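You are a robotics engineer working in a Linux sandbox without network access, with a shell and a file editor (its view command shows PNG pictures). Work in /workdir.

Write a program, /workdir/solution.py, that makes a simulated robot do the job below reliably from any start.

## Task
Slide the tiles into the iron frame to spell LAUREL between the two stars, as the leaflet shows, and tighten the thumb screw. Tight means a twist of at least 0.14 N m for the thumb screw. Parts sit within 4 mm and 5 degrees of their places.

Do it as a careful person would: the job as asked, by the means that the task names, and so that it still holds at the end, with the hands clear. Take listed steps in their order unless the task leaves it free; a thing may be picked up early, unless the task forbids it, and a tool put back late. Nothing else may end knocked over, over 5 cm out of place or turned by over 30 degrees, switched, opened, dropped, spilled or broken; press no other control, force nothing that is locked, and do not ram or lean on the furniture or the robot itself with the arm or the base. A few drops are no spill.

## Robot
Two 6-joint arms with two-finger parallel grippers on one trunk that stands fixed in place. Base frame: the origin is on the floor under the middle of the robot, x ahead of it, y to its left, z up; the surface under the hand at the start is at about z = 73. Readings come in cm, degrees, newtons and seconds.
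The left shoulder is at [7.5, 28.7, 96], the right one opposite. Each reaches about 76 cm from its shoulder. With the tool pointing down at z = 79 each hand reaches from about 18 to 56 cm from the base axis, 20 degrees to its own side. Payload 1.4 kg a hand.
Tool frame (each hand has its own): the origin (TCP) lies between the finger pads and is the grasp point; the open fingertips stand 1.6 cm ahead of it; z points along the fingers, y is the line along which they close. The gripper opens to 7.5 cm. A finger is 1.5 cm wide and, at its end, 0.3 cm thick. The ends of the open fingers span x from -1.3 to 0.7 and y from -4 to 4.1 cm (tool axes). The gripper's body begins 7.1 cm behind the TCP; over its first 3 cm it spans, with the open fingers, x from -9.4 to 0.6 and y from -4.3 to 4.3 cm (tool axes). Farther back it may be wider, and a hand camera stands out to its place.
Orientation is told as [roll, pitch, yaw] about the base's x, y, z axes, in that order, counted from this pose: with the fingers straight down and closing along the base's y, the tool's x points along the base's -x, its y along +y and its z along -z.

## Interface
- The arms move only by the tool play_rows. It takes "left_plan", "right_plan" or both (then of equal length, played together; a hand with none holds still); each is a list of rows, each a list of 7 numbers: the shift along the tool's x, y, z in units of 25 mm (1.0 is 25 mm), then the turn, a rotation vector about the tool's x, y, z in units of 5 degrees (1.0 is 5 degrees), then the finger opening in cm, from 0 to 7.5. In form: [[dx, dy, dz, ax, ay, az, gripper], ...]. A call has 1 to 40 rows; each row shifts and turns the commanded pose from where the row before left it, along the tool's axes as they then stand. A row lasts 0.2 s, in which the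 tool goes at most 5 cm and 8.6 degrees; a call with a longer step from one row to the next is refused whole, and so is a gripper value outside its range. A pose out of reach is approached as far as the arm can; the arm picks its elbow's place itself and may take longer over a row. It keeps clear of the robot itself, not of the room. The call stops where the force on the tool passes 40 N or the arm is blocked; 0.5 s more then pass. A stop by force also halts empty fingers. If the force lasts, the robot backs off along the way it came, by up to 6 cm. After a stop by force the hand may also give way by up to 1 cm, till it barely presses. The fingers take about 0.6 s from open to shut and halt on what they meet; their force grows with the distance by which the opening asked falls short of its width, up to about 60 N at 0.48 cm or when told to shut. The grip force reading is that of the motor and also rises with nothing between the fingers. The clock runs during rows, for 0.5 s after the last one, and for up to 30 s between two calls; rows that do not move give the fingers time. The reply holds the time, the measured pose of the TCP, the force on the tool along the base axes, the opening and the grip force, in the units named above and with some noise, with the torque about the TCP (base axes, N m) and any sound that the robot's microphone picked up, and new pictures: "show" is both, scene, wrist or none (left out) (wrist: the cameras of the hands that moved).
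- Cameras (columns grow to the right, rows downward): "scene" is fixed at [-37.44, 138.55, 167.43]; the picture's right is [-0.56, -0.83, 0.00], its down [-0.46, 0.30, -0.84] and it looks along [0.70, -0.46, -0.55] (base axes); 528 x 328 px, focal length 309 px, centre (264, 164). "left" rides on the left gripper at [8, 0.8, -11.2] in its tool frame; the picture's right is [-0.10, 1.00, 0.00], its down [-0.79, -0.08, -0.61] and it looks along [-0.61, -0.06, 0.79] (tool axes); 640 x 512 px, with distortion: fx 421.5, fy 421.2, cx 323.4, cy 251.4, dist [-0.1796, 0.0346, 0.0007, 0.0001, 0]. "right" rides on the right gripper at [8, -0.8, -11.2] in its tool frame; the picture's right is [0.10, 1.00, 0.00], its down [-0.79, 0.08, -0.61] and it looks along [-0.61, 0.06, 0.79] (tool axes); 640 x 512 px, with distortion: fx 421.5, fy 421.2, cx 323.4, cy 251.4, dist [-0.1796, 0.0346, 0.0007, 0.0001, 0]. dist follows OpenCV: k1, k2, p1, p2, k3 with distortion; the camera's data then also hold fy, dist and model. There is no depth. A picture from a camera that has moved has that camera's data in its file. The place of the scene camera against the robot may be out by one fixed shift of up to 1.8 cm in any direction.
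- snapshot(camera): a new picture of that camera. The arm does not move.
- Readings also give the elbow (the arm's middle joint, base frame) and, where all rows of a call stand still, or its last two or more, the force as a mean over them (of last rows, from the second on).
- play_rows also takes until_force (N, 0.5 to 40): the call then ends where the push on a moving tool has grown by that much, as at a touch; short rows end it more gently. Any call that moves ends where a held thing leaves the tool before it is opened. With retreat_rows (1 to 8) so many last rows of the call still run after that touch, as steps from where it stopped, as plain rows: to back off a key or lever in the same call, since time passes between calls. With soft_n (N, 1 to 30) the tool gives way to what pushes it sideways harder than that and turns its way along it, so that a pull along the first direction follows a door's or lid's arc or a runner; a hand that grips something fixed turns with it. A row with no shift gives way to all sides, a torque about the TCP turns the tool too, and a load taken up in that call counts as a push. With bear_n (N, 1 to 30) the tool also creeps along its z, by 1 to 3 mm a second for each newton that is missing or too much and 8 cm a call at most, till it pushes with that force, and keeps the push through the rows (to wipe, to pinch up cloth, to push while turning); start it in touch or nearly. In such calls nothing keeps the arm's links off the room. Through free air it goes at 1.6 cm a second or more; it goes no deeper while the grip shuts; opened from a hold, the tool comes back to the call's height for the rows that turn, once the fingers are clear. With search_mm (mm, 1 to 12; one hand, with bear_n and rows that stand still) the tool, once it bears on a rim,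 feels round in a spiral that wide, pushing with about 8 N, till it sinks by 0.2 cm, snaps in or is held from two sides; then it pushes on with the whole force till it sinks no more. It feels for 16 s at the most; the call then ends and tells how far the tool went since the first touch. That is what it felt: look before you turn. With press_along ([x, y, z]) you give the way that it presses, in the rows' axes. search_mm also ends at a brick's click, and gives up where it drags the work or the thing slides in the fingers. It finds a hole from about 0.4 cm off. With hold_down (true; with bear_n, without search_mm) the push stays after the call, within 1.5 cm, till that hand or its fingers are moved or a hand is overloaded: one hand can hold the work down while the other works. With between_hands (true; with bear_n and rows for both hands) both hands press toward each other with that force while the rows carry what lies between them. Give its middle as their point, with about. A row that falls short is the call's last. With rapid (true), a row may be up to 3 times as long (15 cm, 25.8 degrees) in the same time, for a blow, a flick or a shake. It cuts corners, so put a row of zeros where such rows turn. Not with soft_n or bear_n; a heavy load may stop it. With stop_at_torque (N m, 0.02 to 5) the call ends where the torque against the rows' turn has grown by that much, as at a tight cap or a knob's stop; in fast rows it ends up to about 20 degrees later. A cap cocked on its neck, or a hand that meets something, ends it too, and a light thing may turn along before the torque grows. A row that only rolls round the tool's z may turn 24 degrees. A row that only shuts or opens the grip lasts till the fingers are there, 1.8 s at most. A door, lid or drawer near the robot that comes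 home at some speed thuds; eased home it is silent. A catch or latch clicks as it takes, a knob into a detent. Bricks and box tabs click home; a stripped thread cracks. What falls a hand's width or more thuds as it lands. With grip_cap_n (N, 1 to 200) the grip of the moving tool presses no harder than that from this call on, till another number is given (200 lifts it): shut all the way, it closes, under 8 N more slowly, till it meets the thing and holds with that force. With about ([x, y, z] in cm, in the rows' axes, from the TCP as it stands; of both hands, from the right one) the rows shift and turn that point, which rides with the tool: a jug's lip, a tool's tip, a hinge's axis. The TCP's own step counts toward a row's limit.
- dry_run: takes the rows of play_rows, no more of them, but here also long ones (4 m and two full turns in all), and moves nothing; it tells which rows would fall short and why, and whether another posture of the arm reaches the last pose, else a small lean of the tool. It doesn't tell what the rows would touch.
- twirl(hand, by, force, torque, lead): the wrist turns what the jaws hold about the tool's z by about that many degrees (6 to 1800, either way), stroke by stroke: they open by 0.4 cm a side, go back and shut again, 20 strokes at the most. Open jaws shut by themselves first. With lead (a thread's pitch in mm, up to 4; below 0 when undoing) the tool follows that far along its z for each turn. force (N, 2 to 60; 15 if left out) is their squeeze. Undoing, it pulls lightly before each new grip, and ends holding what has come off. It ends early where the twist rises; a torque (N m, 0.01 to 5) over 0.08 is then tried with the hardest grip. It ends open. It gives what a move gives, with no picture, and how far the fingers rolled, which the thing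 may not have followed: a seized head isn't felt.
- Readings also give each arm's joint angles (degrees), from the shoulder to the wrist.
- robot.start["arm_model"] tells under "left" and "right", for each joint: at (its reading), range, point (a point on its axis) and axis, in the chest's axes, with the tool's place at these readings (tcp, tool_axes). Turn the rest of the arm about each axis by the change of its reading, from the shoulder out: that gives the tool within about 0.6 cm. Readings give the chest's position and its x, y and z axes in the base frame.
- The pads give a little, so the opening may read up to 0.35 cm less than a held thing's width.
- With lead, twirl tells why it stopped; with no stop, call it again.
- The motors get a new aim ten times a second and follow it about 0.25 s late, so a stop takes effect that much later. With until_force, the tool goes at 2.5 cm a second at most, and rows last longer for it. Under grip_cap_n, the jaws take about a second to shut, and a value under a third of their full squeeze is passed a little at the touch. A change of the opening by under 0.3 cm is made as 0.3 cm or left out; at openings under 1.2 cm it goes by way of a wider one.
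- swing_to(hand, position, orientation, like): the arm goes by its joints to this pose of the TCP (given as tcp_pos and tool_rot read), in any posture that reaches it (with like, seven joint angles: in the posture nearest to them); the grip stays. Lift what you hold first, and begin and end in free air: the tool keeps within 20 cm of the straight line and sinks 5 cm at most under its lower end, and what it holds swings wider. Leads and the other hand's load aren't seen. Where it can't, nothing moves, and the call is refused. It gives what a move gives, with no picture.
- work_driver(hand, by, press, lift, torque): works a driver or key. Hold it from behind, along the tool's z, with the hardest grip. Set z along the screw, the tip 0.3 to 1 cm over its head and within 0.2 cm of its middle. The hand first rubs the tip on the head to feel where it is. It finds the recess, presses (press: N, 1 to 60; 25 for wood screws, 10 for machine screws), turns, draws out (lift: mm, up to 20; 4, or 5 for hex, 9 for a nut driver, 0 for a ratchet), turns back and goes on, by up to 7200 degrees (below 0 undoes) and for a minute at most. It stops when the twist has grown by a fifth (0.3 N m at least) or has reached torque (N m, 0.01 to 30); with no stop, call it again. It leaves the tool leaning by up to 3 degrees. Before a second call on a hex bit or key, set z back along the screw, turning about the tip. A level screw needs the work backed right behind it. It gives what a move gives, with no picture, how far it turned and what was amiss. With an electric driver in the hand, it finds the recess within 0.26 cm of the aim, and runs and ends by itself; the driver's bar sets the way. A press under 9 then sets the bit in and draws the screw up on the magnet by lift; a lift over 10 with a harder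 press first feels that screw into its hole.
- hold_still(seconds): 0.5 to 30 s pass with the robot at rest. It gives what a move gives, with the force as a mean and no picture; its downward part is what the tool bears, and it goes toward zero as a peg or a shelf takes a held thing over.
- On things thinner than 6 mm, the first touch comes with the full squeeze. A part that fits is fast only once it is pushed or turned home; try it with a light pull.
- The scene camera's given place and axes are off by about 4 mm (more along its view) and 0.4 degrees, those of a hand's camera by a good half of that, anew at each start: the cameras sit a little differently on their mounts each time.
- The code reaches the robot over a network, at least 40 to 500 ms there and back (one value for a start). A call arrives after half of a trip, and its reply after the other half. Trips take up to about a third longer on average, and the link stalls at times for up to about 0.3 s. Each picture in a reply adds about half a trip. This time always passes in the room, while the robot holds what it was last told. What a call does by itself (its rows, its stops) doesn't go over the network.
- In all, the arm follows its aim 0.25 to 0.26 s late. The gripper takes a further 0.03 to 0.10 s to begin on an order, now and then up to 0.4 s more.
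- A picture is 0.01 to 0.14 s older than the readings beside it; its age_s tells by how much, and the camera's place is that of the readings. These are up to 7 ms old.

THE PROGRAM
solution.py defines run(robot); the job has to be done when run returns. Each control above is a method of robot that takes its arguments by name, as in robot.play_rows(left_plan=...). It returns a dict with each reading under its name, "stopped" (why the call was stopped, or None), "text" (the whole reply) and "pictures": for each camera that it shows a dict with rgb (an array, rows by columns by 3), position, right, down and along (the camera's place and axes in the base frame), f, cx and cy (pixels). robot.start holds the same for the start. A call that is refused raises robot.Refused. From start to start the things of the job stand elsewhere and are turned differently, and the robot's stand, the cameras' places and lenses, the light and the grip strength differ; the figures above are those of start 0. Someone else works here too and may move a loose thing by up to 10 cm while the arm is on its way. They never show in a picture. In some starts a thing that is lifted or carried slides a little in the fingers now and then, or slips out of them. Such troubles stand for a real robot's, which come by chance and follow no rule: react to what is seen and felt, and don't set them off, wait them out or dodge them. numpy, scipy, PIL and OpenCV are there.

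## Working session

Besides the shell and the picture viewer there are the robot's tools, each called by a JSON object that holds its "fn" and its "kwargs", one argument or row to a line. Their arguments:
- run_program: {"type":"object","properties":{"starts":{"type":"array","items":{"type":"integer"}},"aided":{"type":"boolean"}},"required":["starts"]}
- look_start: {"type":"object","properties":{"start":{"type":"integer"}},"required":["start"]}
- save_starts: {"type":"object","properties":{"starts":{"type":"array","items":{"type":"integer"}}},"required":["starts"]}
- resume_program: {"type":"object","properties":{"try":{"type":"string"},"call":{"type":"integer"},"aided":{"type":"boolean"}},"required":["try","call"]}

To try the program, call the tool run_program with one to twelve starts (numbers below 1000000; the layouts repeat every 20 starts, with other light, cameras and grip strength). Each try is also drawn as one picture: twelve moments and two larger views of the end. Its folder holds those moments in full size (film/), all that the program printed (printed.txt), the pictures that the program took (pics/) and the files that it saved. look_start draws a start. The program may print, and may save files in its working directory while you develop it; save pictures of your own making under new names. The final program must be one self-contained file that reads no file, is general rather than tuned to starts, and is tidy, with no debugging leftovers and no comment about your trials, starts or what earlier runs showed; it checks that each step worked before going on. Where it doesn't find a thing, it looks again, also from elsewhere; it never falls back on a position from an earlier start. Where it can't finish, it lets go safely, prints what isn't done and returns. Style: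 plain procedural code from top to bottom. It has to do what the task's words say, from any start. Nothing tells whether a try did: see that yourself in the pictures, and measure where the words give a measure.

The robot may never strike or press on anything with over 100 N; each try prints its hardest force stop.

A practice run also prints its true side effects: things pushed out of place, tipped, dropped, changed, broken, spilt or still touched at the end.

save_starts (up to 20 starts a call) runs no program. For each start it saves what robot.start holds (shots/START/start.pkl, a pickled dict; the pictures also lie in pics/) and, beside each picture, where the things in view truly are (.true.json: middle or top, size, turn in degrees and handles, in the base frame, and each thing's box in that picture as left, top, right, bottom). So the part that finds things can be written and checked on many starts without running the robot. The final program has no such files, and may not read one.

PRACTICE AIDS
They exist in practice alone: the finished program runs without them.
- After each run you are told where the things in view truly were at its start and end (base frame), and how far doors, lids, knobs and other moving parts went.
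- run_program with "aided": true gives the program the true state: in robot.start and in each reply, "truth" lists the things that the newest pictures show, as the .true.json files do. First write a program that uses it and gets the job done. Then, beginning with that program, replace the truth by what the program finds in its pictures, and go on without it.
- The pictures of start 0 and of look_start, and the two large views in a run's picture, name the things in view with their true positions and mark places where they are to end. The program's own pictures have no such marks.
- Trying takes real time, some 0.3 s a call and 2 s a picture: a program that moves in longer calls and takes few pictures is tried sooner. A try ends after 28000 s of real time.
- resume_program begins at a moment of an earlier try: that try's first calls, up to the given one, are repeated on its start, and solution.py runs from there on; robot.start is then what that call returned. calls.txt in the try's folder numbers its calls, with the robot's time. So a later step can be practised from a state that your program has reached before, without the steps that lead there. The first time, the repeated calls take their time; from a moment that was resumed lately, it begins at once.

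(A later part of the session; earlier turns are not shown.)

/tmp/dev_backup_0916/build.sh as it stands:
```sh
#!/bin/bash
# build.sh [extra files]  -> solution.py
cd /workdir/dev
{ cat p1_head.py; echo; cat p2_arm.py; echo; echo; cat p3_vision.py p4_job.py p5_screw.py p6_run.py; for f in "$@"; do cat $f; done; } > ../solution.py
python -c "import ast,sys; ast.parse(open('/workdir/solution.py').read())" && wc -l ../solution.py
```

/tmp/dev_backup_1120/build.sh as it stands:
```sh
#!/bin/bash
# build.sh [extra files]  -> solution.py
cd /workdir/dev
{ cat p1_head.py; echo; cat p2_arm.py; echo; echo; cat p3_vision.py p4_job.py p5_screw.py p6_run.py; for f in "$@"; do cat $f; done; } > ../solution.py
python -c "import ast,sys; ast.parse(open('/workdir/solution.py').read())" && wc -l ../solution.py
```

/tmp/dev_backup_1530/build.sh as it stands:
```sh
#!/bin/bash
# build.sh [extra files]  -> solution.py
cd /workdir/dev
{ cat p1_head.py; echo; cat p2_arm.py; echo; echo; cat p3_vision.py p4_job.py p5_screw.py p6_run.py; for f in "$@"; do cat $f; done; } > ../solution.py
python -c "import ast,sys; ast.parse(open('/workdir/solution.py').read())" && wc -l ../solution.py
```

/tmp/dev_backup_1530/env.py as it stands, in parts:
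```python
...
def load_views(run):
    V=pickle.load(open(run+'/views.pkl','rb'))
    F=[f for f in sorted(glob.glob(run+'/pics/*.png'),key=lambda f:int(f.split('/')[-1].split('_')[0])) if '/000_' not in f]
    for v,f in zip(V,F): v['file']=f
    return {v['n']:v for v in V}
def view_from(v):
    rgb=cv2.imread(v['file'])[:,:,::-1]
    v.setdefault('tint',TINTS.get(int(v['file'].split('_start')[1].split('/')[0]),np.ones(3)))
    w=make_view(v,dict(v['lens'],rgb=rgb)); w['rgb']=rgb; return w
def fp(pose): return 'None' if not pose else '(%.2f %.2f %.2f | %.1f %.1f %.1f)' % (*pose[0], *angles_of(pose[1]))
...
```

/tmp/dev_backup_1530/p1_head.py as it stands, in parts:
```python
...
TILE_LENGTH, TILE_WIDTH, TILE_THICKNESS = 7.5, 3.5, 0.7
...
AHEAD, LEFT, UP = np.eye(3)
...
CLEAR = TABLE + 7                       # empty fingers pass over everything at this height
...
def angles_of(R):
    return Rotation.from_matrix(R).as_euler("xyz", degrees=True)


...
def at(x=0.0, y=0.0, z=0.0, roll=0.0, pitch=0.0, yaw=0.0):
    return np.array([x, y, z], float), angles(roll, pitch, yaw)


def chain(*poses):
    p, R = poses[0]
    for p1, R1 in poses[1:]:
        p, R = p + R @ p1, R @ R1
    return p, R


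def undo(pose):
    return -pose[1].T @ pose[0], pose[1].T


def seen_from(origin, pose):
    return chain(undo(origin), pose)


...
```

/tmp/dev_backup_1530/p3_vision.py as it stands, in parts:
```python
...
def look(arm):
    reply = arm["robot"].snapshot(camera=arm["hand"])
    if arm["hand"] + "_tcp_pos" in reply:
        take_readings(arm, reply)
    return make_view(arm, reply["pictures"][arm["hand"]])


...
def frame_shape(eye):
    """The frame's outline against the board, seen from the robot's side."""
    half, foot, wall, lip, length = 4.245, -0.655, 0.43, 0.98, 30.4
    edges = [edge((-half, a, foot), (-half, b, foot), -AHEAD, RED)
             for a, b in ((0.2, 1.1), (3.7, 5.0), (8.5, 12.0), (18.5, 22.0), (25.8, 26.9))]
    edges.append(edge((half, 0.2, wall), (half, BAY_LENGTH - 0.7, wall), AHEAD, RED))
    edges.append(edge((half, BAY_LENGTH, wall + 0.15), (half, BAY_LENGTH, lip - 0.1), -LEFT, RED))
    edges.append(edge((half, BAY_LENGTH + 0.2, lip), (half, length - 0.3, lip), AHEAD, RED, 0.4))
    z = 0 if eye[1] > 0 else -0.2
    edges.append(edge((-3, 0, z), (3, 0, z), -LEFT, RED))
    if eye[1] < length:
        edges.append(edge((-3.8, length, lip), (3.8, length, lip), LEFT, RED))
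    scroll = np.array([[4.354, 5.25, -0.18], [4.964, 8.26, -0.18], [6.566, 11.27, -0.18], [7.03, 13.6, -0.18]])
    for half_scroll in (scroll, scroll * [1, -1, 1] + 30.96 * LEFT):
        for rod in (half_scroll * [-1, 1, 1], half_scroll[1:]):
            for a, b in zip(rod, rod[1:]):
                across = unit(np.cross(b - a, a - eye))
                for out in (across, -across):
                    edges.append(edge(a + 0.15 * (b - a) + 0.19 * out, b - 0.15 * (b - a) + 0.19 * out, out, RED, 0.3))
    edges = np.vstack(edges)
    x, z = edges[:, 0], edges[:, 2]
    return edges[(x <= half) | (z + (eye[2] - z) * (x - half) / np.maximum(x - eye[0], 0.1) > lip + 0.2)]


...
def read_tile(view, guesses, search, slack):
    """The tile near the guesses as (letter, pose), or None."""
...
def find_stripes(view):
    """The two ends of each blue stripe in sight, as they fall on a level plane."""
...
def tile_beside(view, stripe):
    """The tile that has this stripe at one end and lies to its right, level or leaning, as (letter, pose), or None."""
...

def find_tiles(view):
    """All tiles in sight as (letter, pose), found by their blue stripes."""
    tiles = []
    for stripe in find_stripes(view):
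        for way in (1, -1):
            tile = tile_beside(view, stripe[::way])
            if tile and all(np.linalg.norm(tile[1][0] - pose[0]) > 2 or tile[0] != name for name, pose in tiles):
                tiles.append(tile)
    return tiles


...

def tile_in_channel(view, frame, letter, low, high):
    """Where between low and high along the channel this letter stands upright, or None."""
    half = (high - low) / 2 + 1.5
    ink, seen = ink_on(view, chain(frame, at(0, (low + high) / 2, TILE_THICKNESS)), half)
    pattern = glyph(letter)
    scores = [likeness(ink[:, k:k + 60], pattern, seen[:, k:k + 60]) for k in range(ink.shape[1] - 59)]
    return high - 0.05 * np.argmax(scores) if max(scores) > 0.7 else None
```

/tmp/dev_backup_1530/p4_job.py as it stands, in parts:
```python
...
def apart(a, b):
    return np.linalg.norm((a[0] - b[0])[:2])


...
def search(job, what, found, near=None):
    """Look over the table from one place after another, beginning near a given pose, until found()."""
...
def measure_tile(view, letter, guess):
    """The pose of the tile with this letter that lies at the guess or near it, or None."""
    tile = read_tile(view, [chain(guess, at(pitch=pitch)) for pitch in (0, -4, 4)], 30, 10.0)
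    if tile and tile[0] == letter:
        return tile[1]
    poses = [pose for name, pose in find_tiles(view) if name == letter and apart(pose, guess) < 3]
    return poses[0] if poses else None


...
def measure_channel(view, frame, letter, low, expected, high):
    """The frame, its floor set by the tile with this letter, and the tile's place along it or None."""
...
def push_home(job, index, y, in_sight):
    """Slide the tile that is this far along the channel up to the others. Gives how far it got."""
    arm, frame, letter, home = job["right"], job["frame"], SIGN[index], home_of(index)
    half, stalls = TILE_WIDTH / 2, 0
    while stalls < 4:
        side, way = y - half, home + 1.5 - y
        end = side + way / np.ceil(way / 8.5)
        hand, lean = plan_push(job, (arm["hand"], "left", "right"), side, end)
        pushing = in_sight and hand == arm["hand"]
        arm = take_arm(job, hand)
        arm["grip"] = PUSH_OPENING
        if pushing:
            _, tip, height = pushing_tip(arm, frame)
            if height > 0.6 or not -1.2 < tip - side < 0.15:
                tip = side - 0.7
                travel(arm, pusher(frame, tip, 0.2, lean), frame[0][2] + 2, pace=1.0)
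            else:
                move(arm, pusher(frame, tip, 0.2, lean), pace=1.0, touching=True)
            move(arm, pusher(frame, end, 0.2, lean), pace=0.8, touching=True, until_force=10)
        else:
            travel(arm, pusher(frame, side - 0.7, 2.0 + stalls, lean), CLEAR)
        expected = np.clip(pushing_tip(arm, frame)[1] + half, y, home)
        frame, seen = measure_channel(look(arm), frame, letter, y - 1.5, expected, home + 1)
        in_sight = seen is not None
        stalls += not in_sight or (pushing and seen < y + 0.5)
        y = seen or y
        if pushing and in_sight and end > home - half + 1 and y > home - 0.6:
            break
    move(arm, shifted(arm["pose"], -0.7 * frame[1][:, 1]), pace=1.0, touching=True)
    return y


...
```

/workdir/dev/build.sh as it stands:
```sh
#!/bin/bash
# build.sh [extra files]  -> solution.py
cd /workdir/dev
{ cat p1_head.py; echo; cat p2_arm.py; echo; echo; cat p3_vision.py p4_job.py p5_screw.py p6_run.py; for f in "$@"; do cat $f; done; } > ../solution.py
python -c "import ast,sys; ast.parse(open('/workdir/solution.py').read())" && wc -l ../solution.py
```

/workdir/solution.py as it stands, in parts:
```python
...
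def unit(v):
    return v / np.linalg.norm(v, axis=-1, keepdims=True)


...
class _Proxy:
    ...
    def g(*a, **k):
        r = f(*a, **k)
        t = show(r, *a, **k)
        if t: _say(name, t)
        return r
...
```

View /tmp/m.png

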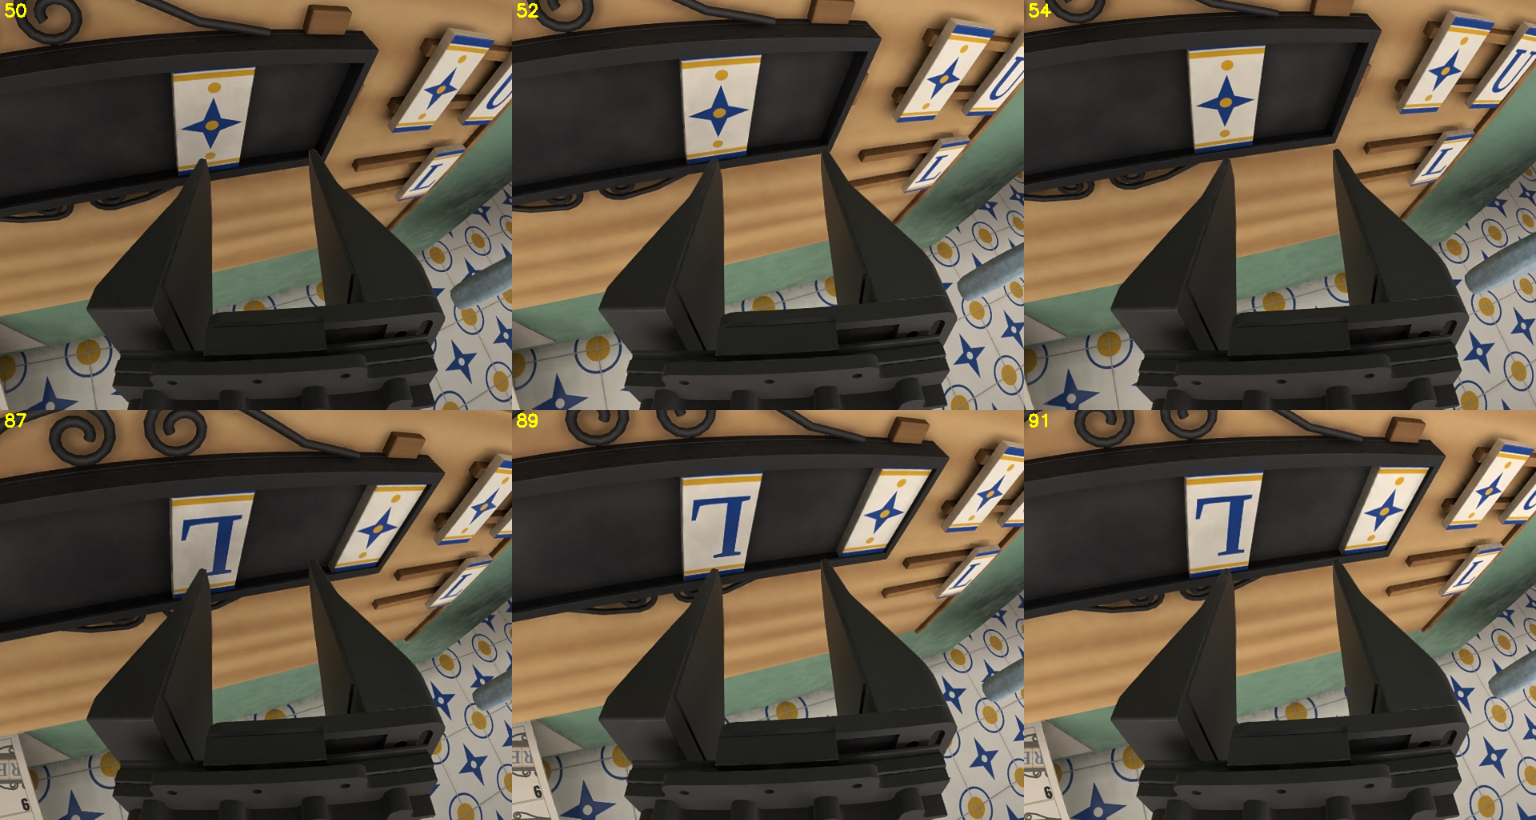

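```bash
cd /workdir/dev && python - <<'E'
import re
p='p3_vision.py'; s=open(p).read()
s=s.replace('''def find_tiles(view):
    """All tiles in sight as (letter, pose), found by their blue stripes."""
    tiles = []
    for stripe in find_stripes(view):
        for way in (1, -1):
            tile = tile_beside(view, stripe[::way])
            if tile and all(np.linalg.norm(tile[1][0] - pose[0]) > 2 or tile[0] != name for name, pose in tiles):
                tiles.append(tile)
    return tiles
''','''def find_tiles(view, top=AHEAD):
    """All tiles in sight as (letter, pose), found by their blue stripes. A star is given the end toward top as its."""
    tiles = []
    for stripe in find_stripes(view):
        for way in (1, -1):
            tile = tile_beside(view, stripe[::way])
            if tile and all(np.linalg.norm(tile[1][0] - pose[0]) > 2 or tile[0] != name for name, pose in tiles):
                tiles.append(tile)
    return [(letter, chain(pose, at(yaw=180)) if letter == "*" and pose[1][:, 0] @ top < 0 else pose)
            for letter, pose in tiles]
''')
s=s.replace('''    """All tiles in sight as (letter, pose), found by their blue stripes. A star is given the end toward top as its."""''',
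 '''    """All tiles in sight as (letter, pose). A star is alike at both ends, so its top is the one that points to top."""''')
s=s.replace('''def tile_in_channel(view,''','''def frame_around(view, guess, letter, y):
    """The frame near a rough guess, found by the tile with this letter that lies so far along it, or None."""
    place = at(0, y, TILE_THICKNESS)
    for shift in (0, -1.5, 1.5, -3, 3):
        guesses = [chain(guess, place, at(y=shift, yaw=yaw)) for yaw in (0, -6, 6)]
        name, pose = read_tile(view, guesses, 30, 10.0) or (None, None)
        if name == letter and seen_from(guess, pose)[1][0, 0] > 0.95:
            return chain(at(*pose[0], yaw=angles_of(pose[1])[2]), undo(place))
    return None


def tile_in_channel(view,''')
open(p,'w').write(s)
p='p4_job.py'; s=open(p).read()
s=s.replace('''    poses = [pose for name, pose in find_tiles(view) if name == letter and apart(pose, guess) < 3]''','''    poses = [pose for name, pose in find_tiles(view, guess[1][:, 0]) if name == letter and apart(pose, guess) < 3]''')
s=s.replace('''    half, stalls = TILE_WIDTH / 2, 0
''','''    half, stalls, measured_by = TILE_WIDTH / 2, 0, "right"
''')
s=s.replace('''side - 0.7, 2.0 + stalls, lean), CLEAR)
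''','''side - 0.7, 2.5 + stalls, lean), CLEAR)
        view = look(arm)
        own = hand != measured_by and frame_around(view, frame, letter, y)
        if own:                         # each arm reads the same place somewhat differently
            frame, measured_by = own, hand
''')
s=s.replace('''        frame, seen = measure_channel(look(arm), frame,''','''        frame, seen = measure_channel(view, frame,''')
s=s.replace('''        in_sight = seen is not None
''','''        in_sight = seen is not None
        measured_by = hand if in_sight else measured_by
''')
open(p,'w').write(s)
E
sed -n '/^def push_home/,/^def insert_tile/p' p4_job.py
cat > /tmp/h.py <<'E'
import sys,re
exec(open('/workdir/dev/env.py').read())
from multiprocessing import Pool
def one(d):
    out=[]
    f=d+'/log.txt' if os.path.exists(d+'/log.txt') else d+'/printed.txt'
    V=load_views(d); prev=None; letter=None
    for l in open(f):
        m=re.search(r'measure_tile push_home (.)',l)
        if m: letter=m[1]
        m=re.match(r'\[(\d+) .*measure_channel (\w+) y (\S+) .* frame \(([^|]*)\|([^)]*)\)',l)
        if not m: continue
        n,hand,y=int(m[1]),m[2],m[3]
        if hand=='left' and prev and prev[0]=='right':
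            v=V[n]; w=view_from(v); guess=v['fits'][0][1]; y0=prev[1]
            own=frame_around(w,guess,letter,y0)
            fr,seen=measure_channel(w,own or guess,letter,y0-1.5,y0,29)
            out.append('%s %d %s y_right %.2f old %s new %s  own-vs-guess %s  fr-vs-own %s'%(d[-11:],n,letter,y0,y,seen and round(seen,2),fp(own and seen_from(chain(guess,at(y=y0)),chain(own,at(y=y0)))),fp(own and seen_from(chain(own,at(y=y0)),chain(fr,at(y=y0))))))
        prev=(hand,float(y) if y!='None' else prev[1])
    return out
cv2.setNumThreads(1)
with Pool(4) as P:
    for o in P.map(one,sorted(glob.glob('/workdir/runs/03[45]_*')+glob.glob('/workdir/runs/048_*'))):
        for l in o: print(l)
E
cd /workdir && time python /tmp/h.py 2>&1 | sed 's/0.0 0.0 //g; s/-0.0 //g' | cut -c1-170
```

```text
def push_home(job, index, y, in_sight):
    """Slide the tile that is this far along the channel up to the others. Gives how far it got."""
    arm, frame, letter, home = job["right"], job["frame"], SIGN[index], home_of(index)
    half, stalls, measured_by = TILE_WIDTH / 2, 0, "right"
    while stalls < 4:
        side, way = y - half, home + 1.5 - y
        end = side + way / np.ceil(way / 8.5)
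        hand, lean = plan_push(job, (arm["hand"], "left", "right"), side, end)
        pushing = in_sight and hand == arm["hand"]
        arm = take_arm(job, hand)
        arm["grip"] = PUSH_OPENING
        if pushing:
            _, tip, height = pushing_tip(arm, frame)
            if height > 0.6 or not -1.2 < tip - side < 0.15:
                tip = side - 0.7
                travel(arm, pusher(frame, tip, 0.2, lean), frame[0][2] + 2, pace=1.0)
            else:
                move(arm, pusher(frame, tip, 0.2, lean), pace=1.0, touching=True)
            move(arm, pusher(frame, end, 0.2, lean), pace=0.8, touching=True, until_force=10)
        else:
            travel(arm, pusher(frame, side - 0.7, 2.5 + stalls, lean), CLEAR)
        view = look(arm)
        own = hand != measured_by and frame_around(view, frame, letter, y)
        if own:                         # each arm reads the same place somewhat differently
            frame, measured_by = own, hand
        expected = np.clip(pushing_tip(arm, frame)[1] + half, y, home)
        frame, seen = measure_channel(view, frame, letter, y - 1.5, expected, home + 1)
        in_sight = seen is not None
        measured_by = hand if in_sight else measured_by
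        stalls += not in_sight or (pushing and seen < y + 0.5)
        y = seen or y
        if pushing and in_sight and end > home - half + 1 and y > home - 0.6:
            break
    move(arm, shifted(arm["pose"], -0.7 * frame[1][:, 1]), pace=1.0, touching=True)
    return y


def insert_tile(job, letter):
034_start41 47 * y_right 16.29 old 16.52 new 16.32  own-vs-guess (-0.46 -0.07 -0.55 | 0.5)  fr-vs-own (-0.32 -0.04 0.07 | 0.5)
034_start41 78 L y_right 18.90 old 18.92 new 18.6  own-vs-guess (-0.59 -0.23 -0.30 | -0.1)  fr-vs-own (-0.31 0.30 0.06 | 0.9)
034_start41 110 A y_right 16.24 old 16.14 new 16.14  own-vs-guess (-0.44 -0.17 -0.42 | 0.8)  fr-vs-own (-0.29 0.09 0.05 | 0.3)
034_start43 50 * y_right 23.22 old 23.05 new 23.2  own-vs-guess (0.06 -0.85 -0.48 | -1.2)  fr-vs-own (-0.34 0.00 0.09 | -0.8)
034_start44 55 * y_right 23.09 old None new 23.1  own-vs-guess (1.02 -0.59 0.27 | -1.3)  fr-vs-own (0.43 0.04 -0.12 | 0.5)
034_start48 49 * y_right 16.31 old 16.21 new 16.21  own-vs-guess (0.06 -1.30 -0.73 | 0.6)  fr-vs-own (0.00 0.10 0.00 | -0.2)
034_start48 80 L y_right 18.79 old 18.93 new 18.93  own-vs-guess (0.08 -1.19 -0.70 | -0.6)  fr-vs-own (0.00 -0.14 0.00 | 1.6)
034_start48 108 A y_right 16.15 old 16.09 new 16.08  own-vs-guess (0.23 -1.33 -0.61 | 0.8)  fr-vs-own (-0.00 0.07 0.00 | -0.4)
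034_start53 71 * y_right 16.51 old 15.29 new 16.35  own-vs-guess (-0.45 -1.19 -0.73 | -9.1)  fr-vs-own (-0.37 -0.03 0.36 | 2.4)
034_start53 102 L y_right 18.51 old 17.39 new 18.52  own-vs-guess (-0.44 -1.10 -0.77 | -7.9)  fr-vs-own (0.00 -0.01 -0.00 | 2.2)
034_start53 135 A y_right 16.23 old 15.01 new 16.31  own-vs-guess (-0.36 -1.22 -0.64 | -8.0)  fr-vs-own (0.00 -0.08 0.00 | 1.3)
034_start56 49 * y_right 16.19 old 16.07 new 16.07  own-vs-guess (0.06 0.60 0.20 | -0.3)  fr-vs-own (-0.00 0.12 0.00 | -0.2)
034_start56 80 L y_right 18.75 old 18.76 new 18.35  own-vs-guess (0.34 0.62 0.07 | -2.7)  fr-vs-own (-0.01 0.40 -0.00 | 1.6)
034_start56 108 A y_right 16.40 old 16.3 new 16.29  own-vs-guess (0.14 0.63 0.26 | -0.6)  fr-vs-own (-0.00 0.11 0.00 | -0.1)
034_start58 52 * y_right 16.23 old 16.25 new 16.26  own-vs-guess (0.05 -1.32 -0.42 | 1.2)  fr-vs-own (-0.30 -0.04 0.06 | -0.4)
034_start58 83 L y_right 18.70 old 18.58 new 18.59  own-vs-guess (0.06 -1.42 -0.41 | 0.3)  fr-vs-own (-0.00 0.11 0.00 | 1.0)
034_start58 118 A y_right 16.25 old 16.2 new 16.2  own-vs-guess (0.13 -1.43 -0.36 | 1.7)  fr-vs-own (-0.29 0.04 0.05 | -0.8)
035_start43 50 * y_right 23.15 old 23.05 new 23.1  own-vs-guess (0.06 -0.88 -0.52 | -0.5)  fr-vs-own (-0.36 0.03 0.11 | -1.3)
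035_start60 52 * y_right 23.24 old 23.14 new 23.13  own-vs-guess (-0.11 -0.73 -0.42 | 1.5)  fr-vs-own (0.00 0.11 -0.00 | -0.0)
035_start60 80 L y_right 18.73 old 18.38 new 18.38  own-vs-guess (-0.09 -0.68 -0.22 | 0.5)  fr-vs-own (0.00 0.35 -0.00 | 0.1)
035_start61 51 * y_right 16.59 old 16.68 new 16.47  own-vs-guess (-0.43 -0.23 -0.32 | 1.2)  fr-vs-own (-0.29 0.12 0.05 | -0.2)
035_start61 84 L y_right 18.95 old 18.53 new 18.95  own-vs-guess (-0.46 -0.17 -0.39 | -1.1)  fr-vs-own (-0.00 0.00 0.00 | 2.8)
035_start61 112 A y_right 16.30 old 16.22 new 16.22  own-vs-guess (-0.37 -0.10 -0.27 | 1.3)  fr-vs-own (-0.30 0.07 0.06 | -0.1)
035_start62 50 * y_right 23.35 old 22.67 new 23.34  own-vs-guess (-0.74 -0.61 -0.81 | -1.0)  fr-vs-own (-0.28 0.00 0.05 | 0.8)
035_start62 78 L y_right 18.68 old 17.75 new 18.37  own-vs-guess (-1.03 -0.93 -0.46 | -1.5)  fr-vs-own (-0.28 0.30 0.06 | -1.0)
035_start65 52 * y_right 23.30 old 23.31 new 23.31  own-vs-guess (0.09 -0.71 -0.23 | -1.0)  fr-vs-own (-0.00 -0.01 0.00 | 0.5)
035_start65 80 L y_right 18.65 old 18.32 new 18.7  own-vs-guess (0.09 -0.75 -0.01 | -1.7)  fr-vs-own (0.01 -0.05 -0.00 | 1.2)
035_start66 50 * y_right 23.40 old 23.31 new 23.29  own-vs-guess (0.05 -0.22 -0.24 | -0.2)  fr-vs-own (-0.00 0.11 0.00 | 0.4)
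035_start66 80 L y_right 18.67 old 18.45 new 18.45  own-vs-guess (0.21 -0.16 -0.11 | -0.4)  fr-vs-own (0.00 0.22 -0.00 | -0.4)
035_start67 60 * y_right 16.48 old 16.68 new 16.48  own-vs-guess (-0.52 -0.59 -0.73 | 2.8)  fr-vs-own (-0.29 -0.01 0.06 | -0.3)
035_start67 95 L y_right 18.80 old 18.74 new 18.64  own-vs-guess (-0.55 -0.77 -0.51 | 2.2)  fr-vs-own (-0.30 0.15 0.06 | 0.2)
035_start67 145 A y_right 16.33 old 16.66 new 16.45  own-vs-guess (-0.47 -0.49 -0.67 | 2.8)  fr-vs-own (-0.26 -0.12 0.03 | -0.5)
035_start69 66 * y_right 15.90 old 16.03 new 15.85  own-vs-guess (0.78 -0.00 0.22 | 0.1)  fr-vs-own (-0.00 0.05 0.00 | -0.4)
035_start69 112 L y_right 18.70 old 18.8 new 18.31  own-vs-guess (0.80 -0.09 0.19 | -1.2)  fr-vs-own (-0.00 0.39 0.00 | 0.2)
035_start69 140 A y_right 16.12 old 16.56 new 16.03  own-vs-guess (0.53 -0.04 0.44 | -1.3)  fr-vs-own (0.35 0.11 -0.05 | 0.9)
035_start70 72 * y_right 23.35 old 23.53 new 23.53  own-vs-guess (0.28 1.17 0.06 | -0.4)  fr-vs-own (0.00 -0.18 0.00 | 1.0)
035_start70 100 L y_right 18.76 old 18.48 new 18.46  own-vs-guess (0.10 1.04 0.42 | -1.4)  fr-vs-own (0.00 0.31 -0.00 | 0.5)
035_start71 50 * y_right 23.15 old 23.04 new 23.12  own-vs-guess (-0.76 -0.10 -0.34 | -5.2)  fr-vs-own (-0.35 0.00 0.10 | 2.0)
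035_start74 52 * y_right 23.38 old 23.3 new 23.27  own-vs-guess (0.89 0.17 0.72 | 0.4)  fr-vs-own (0.00 0.11 -0.00 | 0.8)
035_start74 80 L y_right 18.49 old 18.85 new 18.36  own-vs-guess (1.12 0.36 0.88 | -0.1)  fr-vs-own (0.00 0.13 -0.00 | 0.5)
048_start71 50 * y_right 23.09 old 23.01 new 23.04  own-vs-guess (-0.68 -0.23 -0.28 | -5.2)  fr-vs-own (-0.35 0.02 0.10 | 2.1)
048_start80 56 * y_right 23.10 old 23.19 new 23.19  own-vs-guess (-0.11 -0.55 -0.64 | 1.2)  fr-vs-own (0.00 -0.09 -0.00 | 0.8)
048_start80 84 L y_right 18.42 old 18.3 new 18.3  own-vs-guess (-0.12 -0.62 -0.51 | 1.2)  fr-vs-own (0.01 0.12 -0.00 | 0.0)
048_start83 50 * y_right 23.37 old 23.38 new 23.39  own-vs-guess (-0.28 -0.82 -0.54 | -2.6)  fr-vs-own (0.00 -0.02 -0.00 | 0.9)
048_start87 53 * y_right 16.07 old 16.22 new 16.01  own-vs-guess (-0.80 -0.77 -0.79 | 2.5)  fr-vs-own (-0.00 0.06 0.00 | 0.0)
048_start87 84 L y_right 18.75 old 18.7 new 18.71  own-vs-guess (-0.53 -0.78 -0.74 | 1.2)  fr-vs-own (-0.00 0.04 0.00 | 1.7)
048_start87 112 A y_right 16.04 old 15.41 new 15.99  own-vs-guess (-0.74 -0.63 -0.65 | 2.4)  fr-vs-own (0.00 0.05 -0.00 | 0.2)
048_start88 54 * y_right 15.95 old 15.91 new 15.91  own-vs-guess (0.02 -1.34 -0.83 | 0.7)  fr-vs-own (0.00 0.04 0.00 | -0.4)
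048_start88 85 L y_right 18.63 old 18.67 new 18.67  own-vs-guess (0.02 -1.35 -0.84 | 0.1)  fr-vs-own (0.00 -0.04 -0.00 | 0.9)
048_start88 120 A y_right 15.95 old 16.02 new 16.03  own-vs-guess (0.13 -1.29 -0.72 | 0.2)  fr-vs-own (0.00 -0.08 -0.00 | 0.2)
048_start93 49 * y_right 16.60 old 15.49 new 16.1  own-vs-guess (-0.38 -1.11 -0.56 | -8.2)  fr-vs-own (-0.01 0.50 0.01 | 0.2)
048_start93 82 L y_right 18.63 old 17.44 new 18.67  own-vs-guess (-0.39 -1.19 -0.63 | -9.2)  fr-vs-own (-0.00 -0.04 0.00 | 2.2)
048_start93 115 A y_right 16.03 old 14.77 new 15.98  own-vs-guess (-0.37 -1.26 -0.58 | -8.4)  fr-vs-own (0.00 0.05 -0.00 | 0.6)
048_start96 47 * y_right 16.25 old 16.17 new 16.16  own-vs-guess (0.16 0.59 0.16 | -1.1)  fr-vs-own (-0.00 0.09 0.00 | 0.7)
048_start96 78 L y_right 18.75 old 18.34 new 18.33  own-vs-guess (0.33 0.55 0.01 | -3.1)  fr-vs-own (-0.01 0.42 -0.00 | 1.7)
048_start96 106 A y_right 16.25 old 16.12 new 16.12  own-vs-guess (0.14 0.53 0.18 | -1.1)  fr-vs-own (0.00 0.13 -0.00 | 0.4)
048_start97 63 * y_right 23.19 old 23.28 new 23.32  own-vs-guess (-0.48 -0.02 -0.64 | -3.4)  fr-vs-own (0.00 -0.13 0.00 | 2.2)
048_start98 49 * y_right 16.30 old 16.39 new 16.58  own-vs-guess (0.20 -1.20 -0.34 | 1.4)  fr-vs-own (-0.32 -0.30 0.08 | 0.6)
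048_start98 104 L y_right 18.71 old 18.88 new 18.88  own-vs-guess (-0.03 -1.31 -0.25 | 0.8)  fr-vs-own (-0.00 -0.17 0.01 | 0.7)
048_start98 136 A y_right 16.24 old 16.38 new 16.18  own-vs-guess (-0.05 -1.46 -0.21 | 1.0)  fr-vs-own (-0.00 0.06 0.00 | -0.3)
048_start99 50 * y_right 23.23 old None new 23.3  own-vs-guess (-0.79 -1.89 -0.77 | -8.1)  fr-vs-own (0.00 -0.07 0.00 | 0.4)
048_start99 87 L y_right 18.29 old None new 18.66  own-vs-guess (-0.60 -2.02 -0.40 | -10.1)  fr-vs-own (0.02 -0.37 0.00 | 2.8)
real	0m10.422s
user	0m18.690s
sys	0m1.027s
```

```bash
cd /workdir/dev && python - <<'E'
p='p4_job.py'; s=open(p).read()
s=s.replace('''        own = hand != measured_by and frame_around(view, frame, letter, y)
        if own:                         # each arm reads the same place somewhat differently
            frame, measured_by = own, hand
''','''        if hand != measured_by:         # each arm reads the same place somewhat differently
            frame = frame_around(view, frame, letter, y) or frame
''')
open(p,'w').write(s)
E
cd /workdir; grep -E "scan|hover_over|insert_tile" runs/048_start80/log.txt | grep -A6 -B4 "^\[218" | cut -c1-250; echo; grep -E "scan|hover_over|insert_tile" runs/048_start99/log.txt | grep -A5 -B4 "^\[216" | cut -c1-250; echo; grep -B6 -A8 "LOST" runs/048_start98/log.txt | cut -c1-220
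```

```text
[199 381s] scan left bend [ 2.41  0.95 -0.02] tiles *(45.0 27.6 75.7 -0) L(55.7 34.7 75.5 -178) frame (46.96 -8.84 75.20 | 0.0 0.0 -1.2) screw [ 65.85 -19.37  76.  ]
[201 386s] measure_tile hover_over L hand-in-tile (2.57 0.37 2.47 | -0.1 -20.8 -179.8) in-frame (8.30 44.24 0.74 | -0.2 0.4 -177.1) w 5.61 F [1.2, 0.0, 0.0] t:0.97/126 t:0.97/126 t:0.79/103
[201 386s] measure_tile hover_over L hand-in-tile (2.57 0.37 2.47 | -0.1 -20.8 -179.8) in-frame (8.26 44.21 0.69 | -0.1 0.2 -177.1) w 5.61 F [1.2, 0.0, 0.0] t:0.79/103 t:0.98/128 t:0.97/126 t:0.98/127
[215 411s] insert_tile L -> False
[218 424s] measure_tile hover_over L hand-in-tile None in-frame None w 5.51 F [0.6, -0.4, 0.3] t:0.98/128 t:0.98/127 t:0.43/56 t:0.33/43
[220 428s] scan right bend [-1.09  0.15  0.01] tiles *(45.0 27.6 75.7 -0) L(33.4 -5.1 73.7 42) frame (46.96 -8.84 75.20 | 0.0 0.0 -1.2) screw [ 65.85 -19.37  76.  ]
[220 428s] insert_tile L -> False
[222 433s] measure_tile hover_over L hand-in-tile (-2.67 0.28 2.81 | -0.8 -21.5 -0.2) in-frame (-13.18 3.51 -1.65 | 0.4 0.3 43.4) w 5.51 F [-0.4, -0.4, 1.2] t:0.92/120 t:0.72/94 t:0.96/125
[222 433s] measure_tile hover_over L hand-in-tile (-2.67 0.29 2.81 | -0.9 -21.5 -0.2) in-frame (-13.12 3.50 -1.61 | 0.3 0.1 43.4) w 5.51 F [-0.4, -0.4, 1.2] t:0.96/125 t:0.95/124 t:0.96/125 t:0.94/122
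[240 462s] insert_tile L -> True
[243 470s] measure_tile hover_over * hand-in-tile (-2.38 -0.21 2.69 | 0.4 -21.4 0.0) in-frame (-2.31 36.85 0.53 | -0.2 0.1 0.9) w 5.51 F [0.6, -0.4, 0.3] t:0.98/127 t:0.77/100 t:0.97/126

[205 366s] insert_tile E -> True
[208 373s] scan left bend [-3.4   0.3  -0.01] tiles *(46.1 26.2 75.8 -6) frame (47.46 -8.41 75.35 | 0.0 0.0 3.3) screw [ 65.7  -16.56  76.  ]
[211 378s] scan right bend [ 3.28  0.49 -0.02] tiles *(46.1 26.2 75.8 -6) frame (46.17 -8.02 74.97 | 0.0 0.0 4.2) screw [ 64.65 -16.56  76.  ]
[214 384s] scan left bend [-3.4   0.3  -0.01] tiles *(47.4 25.5 75.5 -6) L(59.0 31.6 75.2 175) frame (46.17 -8.02 74.97 | 0.0 0.0 4.2) screw [ 63.45 -24.38  76.  ]
[216 390s] measure_tile hover_over L hand-in-tile None in-frame None w 5.40 F [0.6, 0.0, 0.6] t:0.24/31 t:0.62/81 t:0.39/51 t:0.56/73
[218 394s] scan left bend [-3.4   0.3  -0.01] tiles *(47.4 25.5 75.5 -6) L(56.4 33.1 75.8 176) frame (46.17 -8.02 74.97 | 0.0 0.0 4.2) screw [ 63.45 -24.38  76.  ]
[218 394s] insert_tile L -> False
[220 397s] measure_tile hover_over L hand-in-tile (2.08 0.78 2.68 | -0.3 -22.0 179.1) in-frame (13.18 41.07 0.95 | -0.3 -0.2 172.3) w 5.40 F [-0.7, -0.2, 0.4] t:0.98/128 t:0.75/97 t:0.97/126
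[220 397s] measure_tile hover_over L hand-in-tile (2.08 0.78 2.68 | -0.3 -22.0 179.1) in-frame (13.20 41.04 0.97 | -0.1 -0.1 172.3) w 5.40 F [-0.7, -0.2, 0.4] t:0.97/126 t:0.98/127 t:0.74/96 t:0.96/125
[234 420s] insert_tile L -> False

[59 121s] measure_tile hover_over L hand-in-tile (-1.81 -0.48 2.64 | 0.3 -22.0 0.3) in-frame (-1.63 -6.19 0.60 | -0.2 -0.3 -2.8) w 5.51 F [0.6, 0.3, 1.5] t:0.68/89 t:0.95/123 t:0.95/124 t:0.96/125
[61 124s] measure_tile pick_tile L hand-in-tile (-0.74 0.29 -0.40 | 0.5 -22.1 0.3) in-frame (-1.66 -6.41 0.52 | -0.4 -0.3 -3.2) w 5.51 F [-3.4, -1.2, 0.6] t:0.97/126 t:0.97/126 t:0.59/77
[64 128s] measure_tile pick_tile L hand-in-tile (-0.71 -0.02 -0.42 | 0.3 -22.0 -0.3) in-frame (-1.74 -6.11 2.63 | -0.2 -0.4 -2.4) w 3.40 F [-0.8, -0.2, -1.7] t:0.88/83 t:0.86/81 t:0.65/63
[66 131s] measure_tile seat_tile L hand-in-tile (-0.66 -0.01 -0.46 | 0.5 -22.3 -0.2) in-frame (-0.43 2.95 3.13 | -0.7 6.4 -0.4) w 3.40 F [-2.5, -2.5, 0.7] t:0.96/90 t:0.97/92 t:0.66/64
[68 133s] measure_tile seat_tile L hand-in-tile (-0.66 -0.02 -0.46 | 0.3 -22.2 -0.3) in-frame (-0.48 2.92 2.01 | -0.4 6.4 0.2) w 3.40 F [-0.9, -0.1, -0.5] t:0.97/91 t:0.95/89 t:0.66/63
[71 139s] measure_tile seat_tile L hand-in-tile (-0.64 -0.02 -0.45 | 0.5 -21.9 -0.2) in-frame (0.19 3.13 0.76 | -0.1 -0.5 -0.1) w 4.39 F [0.3, 0.9, 0.7] t:0.95/123 t:0.70/91 t:0.64/83
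[71 139s] LOST L w 4.39
[75 146s] scan right bend [ 0.24 -0.44 -0.  ] tiles U(45.4 38.5 75.8 180) L(56.0 38.6 76.1 -177) A(56.5 -17.5 76.8 2) E(45.8 -17.2 76.1 3) L(46.9 -0.7 76.5 0) *(46.8 24.1 76.3 1) frame (47.34 -4.07 74.99 | 0.0 0.0 0.1) s
[75 146s] insert_tile L -> False
[77 150s] measure_tile hover_over L hand-in-tile (-2.38 0.24 3.18 | 0.5 -20.9 0.2) in-frame (-0.16 3.31 1.13 | 0.1 -0.4 0.1) w 5.51 F [0.0, -0.4, 1.4] t:0.95/123 t:0.96/125 t:0.96/125
[77 150s] measure_tile hover_over L hand-in-tile (-2.38 0.24 3.19 | 0.4 -20.8 0.2) in-frame (-0.20 3.30 1.08 | 0.1 -0.2 0.1) w 5.51 F [0.0, -0.4, 1.4] t:0.96/125 t:0.96/125 t:0.95/124 t:0.96/125
[79 153s] measure_tile pick_tile L hand-in-tile (-0.90 0.26 -0.24 | 0.7 -22.5 -0.1) in-frame (-0.12 3.34 0.78 | -0.1 -0.1 0.1) w 5.51 F [-2.2, -0.4, 0.6] t:0.94/122 t:0.93/121 t:0.65/85
[81 155s] measure_tile pick_tile L hand-in-tile (-0.87 0.18 -0.38 | 0.1 -22.0 0.1) in-frame (-0.07 3.30 0.79 | -0.2 -0.2 0.1) w 5.51 F [-1.0, -0.1, 1.5] t:0.95/123 t:0.59/77 t:0.61/79
[83 156s] measure_tile pick_tile L hand-in-tile (-0.97 0.11 -0.62 | 0.2 -22.0 0.1) in-frame (-0.06 3.32 0.76 | -0.1 -0.2 0.1) w 5.47 F [-1.3, 0.2, 3.1] t:0.96/125 t:0.95/124 t:0.64/83
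[86 160s] measure_tile pick_tile L hand-in-tile (-0.90 -0.01 -0.61 | 0.3 -22.0 -0.1) in-frame (-0.15 3.37 3.09 | -0.3 0.1 0.2) w 3.40 F [0.2, 0.0, -1.0] t:0.92/85 t:0.93/86 t:0.62/56
```

```bash
cd /workdir && dev/build.sh && awk 'length>120 {print FILENAME": "FNR": "length}' solution.py; python - <<'E'
import ast,re,collections
src=open('/workdir/solution.py').read(); t=ast.parse(src)
names=collections.Counter(n.id for n in ast.walk(t) if isinstance(n,ast.Name) and isinstance(n.ctx,ast.Load))
top=set()
for n in t.body:
    if isinstance(n,(ast.FunctionDef,ast.ClassDef)): top.add(n.name)
    if isinstance(n,ast.Assign):
        for x in ast.walk(n.targets[0]):
            if isinstance(x,ast.Name): top.add(x.id)
print('unused top',[n for n in top if not names[n]])
import builtins
for f in [n for n in t.body if isinstance(n,ast.FunctionDef)]:
    st={n.id for n in ast.walk(f) if isinstance(n,ast.Name) and isinstance(n.ctx,ast.Store)}|{a.arg for g in ast.walk(f) if isinstance(g,(ast.FunctionDef,ast.Lambda)) for a in g.args.args+([g.args.vararg] if g.args.vararg else [])+([g.args.kwarg] if g.args.kwarg else [])+g.args.kwonlyargs}|{g.name for g in ast.walk(f) if isinstance(g,(ast.FunctionDef,ast.ExceptHandler)) and g is not f and g.name}
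    ld={n.id for n in ast.walk(f) if isinstance(n,ast.Name) and isinstance(n.ctx,ast.Load)}
    if st-ld-{'_'}: print(f.name,'unused',st-ld-{'_'})
    und=ld-st-top-set(dir(builtins))-{'np','cv2','Rotation'}
    if und: print(f.name,'undefined',und)
    if st&top: print(f.name,'shadows',st&top)
print(re.findall(r'open\(|truth|pickle|print\(|start \d|trial',src))
E
grep -n "trial\|def find_tiles" -A1 solution.py
```

```text
1403 ../solution.py
unused top ['run']
frame_shape shadows {'across'}
fit shadows {'search'}
best_fit shadows {'search'}
read_tile shadows {'search'}
fit_frame shadows {'search'}
fit_screw shadows {'search'}
['trial', 'trial', 'print(', 'print(', 'print(']
480:    """How well each of the trial pixels (edge point, trial, 2) looks like its edge."""
481-    strength = np.zeros(pixels.shape[:2])
--
625:def find_tiles(view, top=AHEAD):
626-    """All tiles in sight as (letter, pose). A star is alike at both ends, so its top is the one that points to top."""
```

```bash
cd /workdir/dev && python - <<'E'
import re
p='p3_vision.py'; s=open(p).read()
s=re.sub(r'\bsearch\b','reach',s)
s=s.replace('''                across = unit(np.cross(b - a, a - eye))
                for out in (across, -across):''','''                aside = unit(np.cross(b - a, a - eye))
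                for out in (aside, -aside):''')
s=s.replace('each of the trial pixels (edge point, trial, 2)','each of the pixels (edge point, candidate, 2)')
s=s.replace('A star is alike at both ends, so its top is the one that points to top.',"A star's ends are alike: its top is the one more in this direction.")
s=s.replace('def find_tiles(view, top=AHEAD)','def find_tiles(view, direction=AHEAD)').replace('pose[1][:, 0] @ top < 0','pose[1][:, 0] @ direction < 0')
open(p,'w').write(s)
E
grep -n "reach" p3_vision.py; cd /workdir && dev/build.sh && awk 'length>120 {print FILENAME": "FNR": "length}' solution.py; grep -n "search=" solution.py; python /tmp/h.py | wc -l; python - <<'E'
exec(open('/workdir/dev/env.py').read())
V=load_views('/workdir/runs/048_start96')
for n in (8,11):
    print([(l,fp(p)) for l,p in find_tiles(view_from(V[n]))])
E
rm -rf /tmp/dev_backup_final1 && cp -r dev /tmp/dev_backup_final1; md5sum solution.py
```

```text
185:def fit(view, guess, shape, reach=10, slack=5.0):
188:    reach is how many pixels, and slack about how many degrees, the guess may be off.
202:            steps = np.arange(-reach, reach + 1, 2.0)
234:def best_fit(view, guesses, shape, reach, slack):
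235:    return max((fit(view, guess, shape, reach, slack) for guess in guesses), key=lambda result: result[1] * result[2])
262:def read_tile(view, guesses, reach, slack):
264:    pose, share, count = best_fit(view, guesses, tile_shape, reach, slack)
331:def fit_frame(view, guess, reach, offsets=(0,)):
334:    pose, share, count = best_fit(view, guesses, frame_shape, reach, 2.0)
358:def fit_screw(view, guess, reach, slack, held=False):
362:    (p, R), share, _ = fit(view, guess, screw_shape, reach, slack)
1403 ../solution.py
62
[('*', '(44.34 32.73 75.67 | 0.4 3.2 -0.2)'), ('L', '(55.03 39.94 75.01 | -0.7 -2.8 -178.3)'), ('R', '(55.64 -10.14 74.76 | -0.2 2.8 -1.1)')]
[('E', '(44.71 -17.43 75.68 | 0.6 2.4 3.6)'), ('L', '(44.64 -10.42 75.66 | -0.2 2.2 -2.4)'), ('A', '(55.29 -17.34 75.42 | 0.3 2.6 1.6)')]
d54206801874d68bd64a6a22091cfd89  solution.py
```

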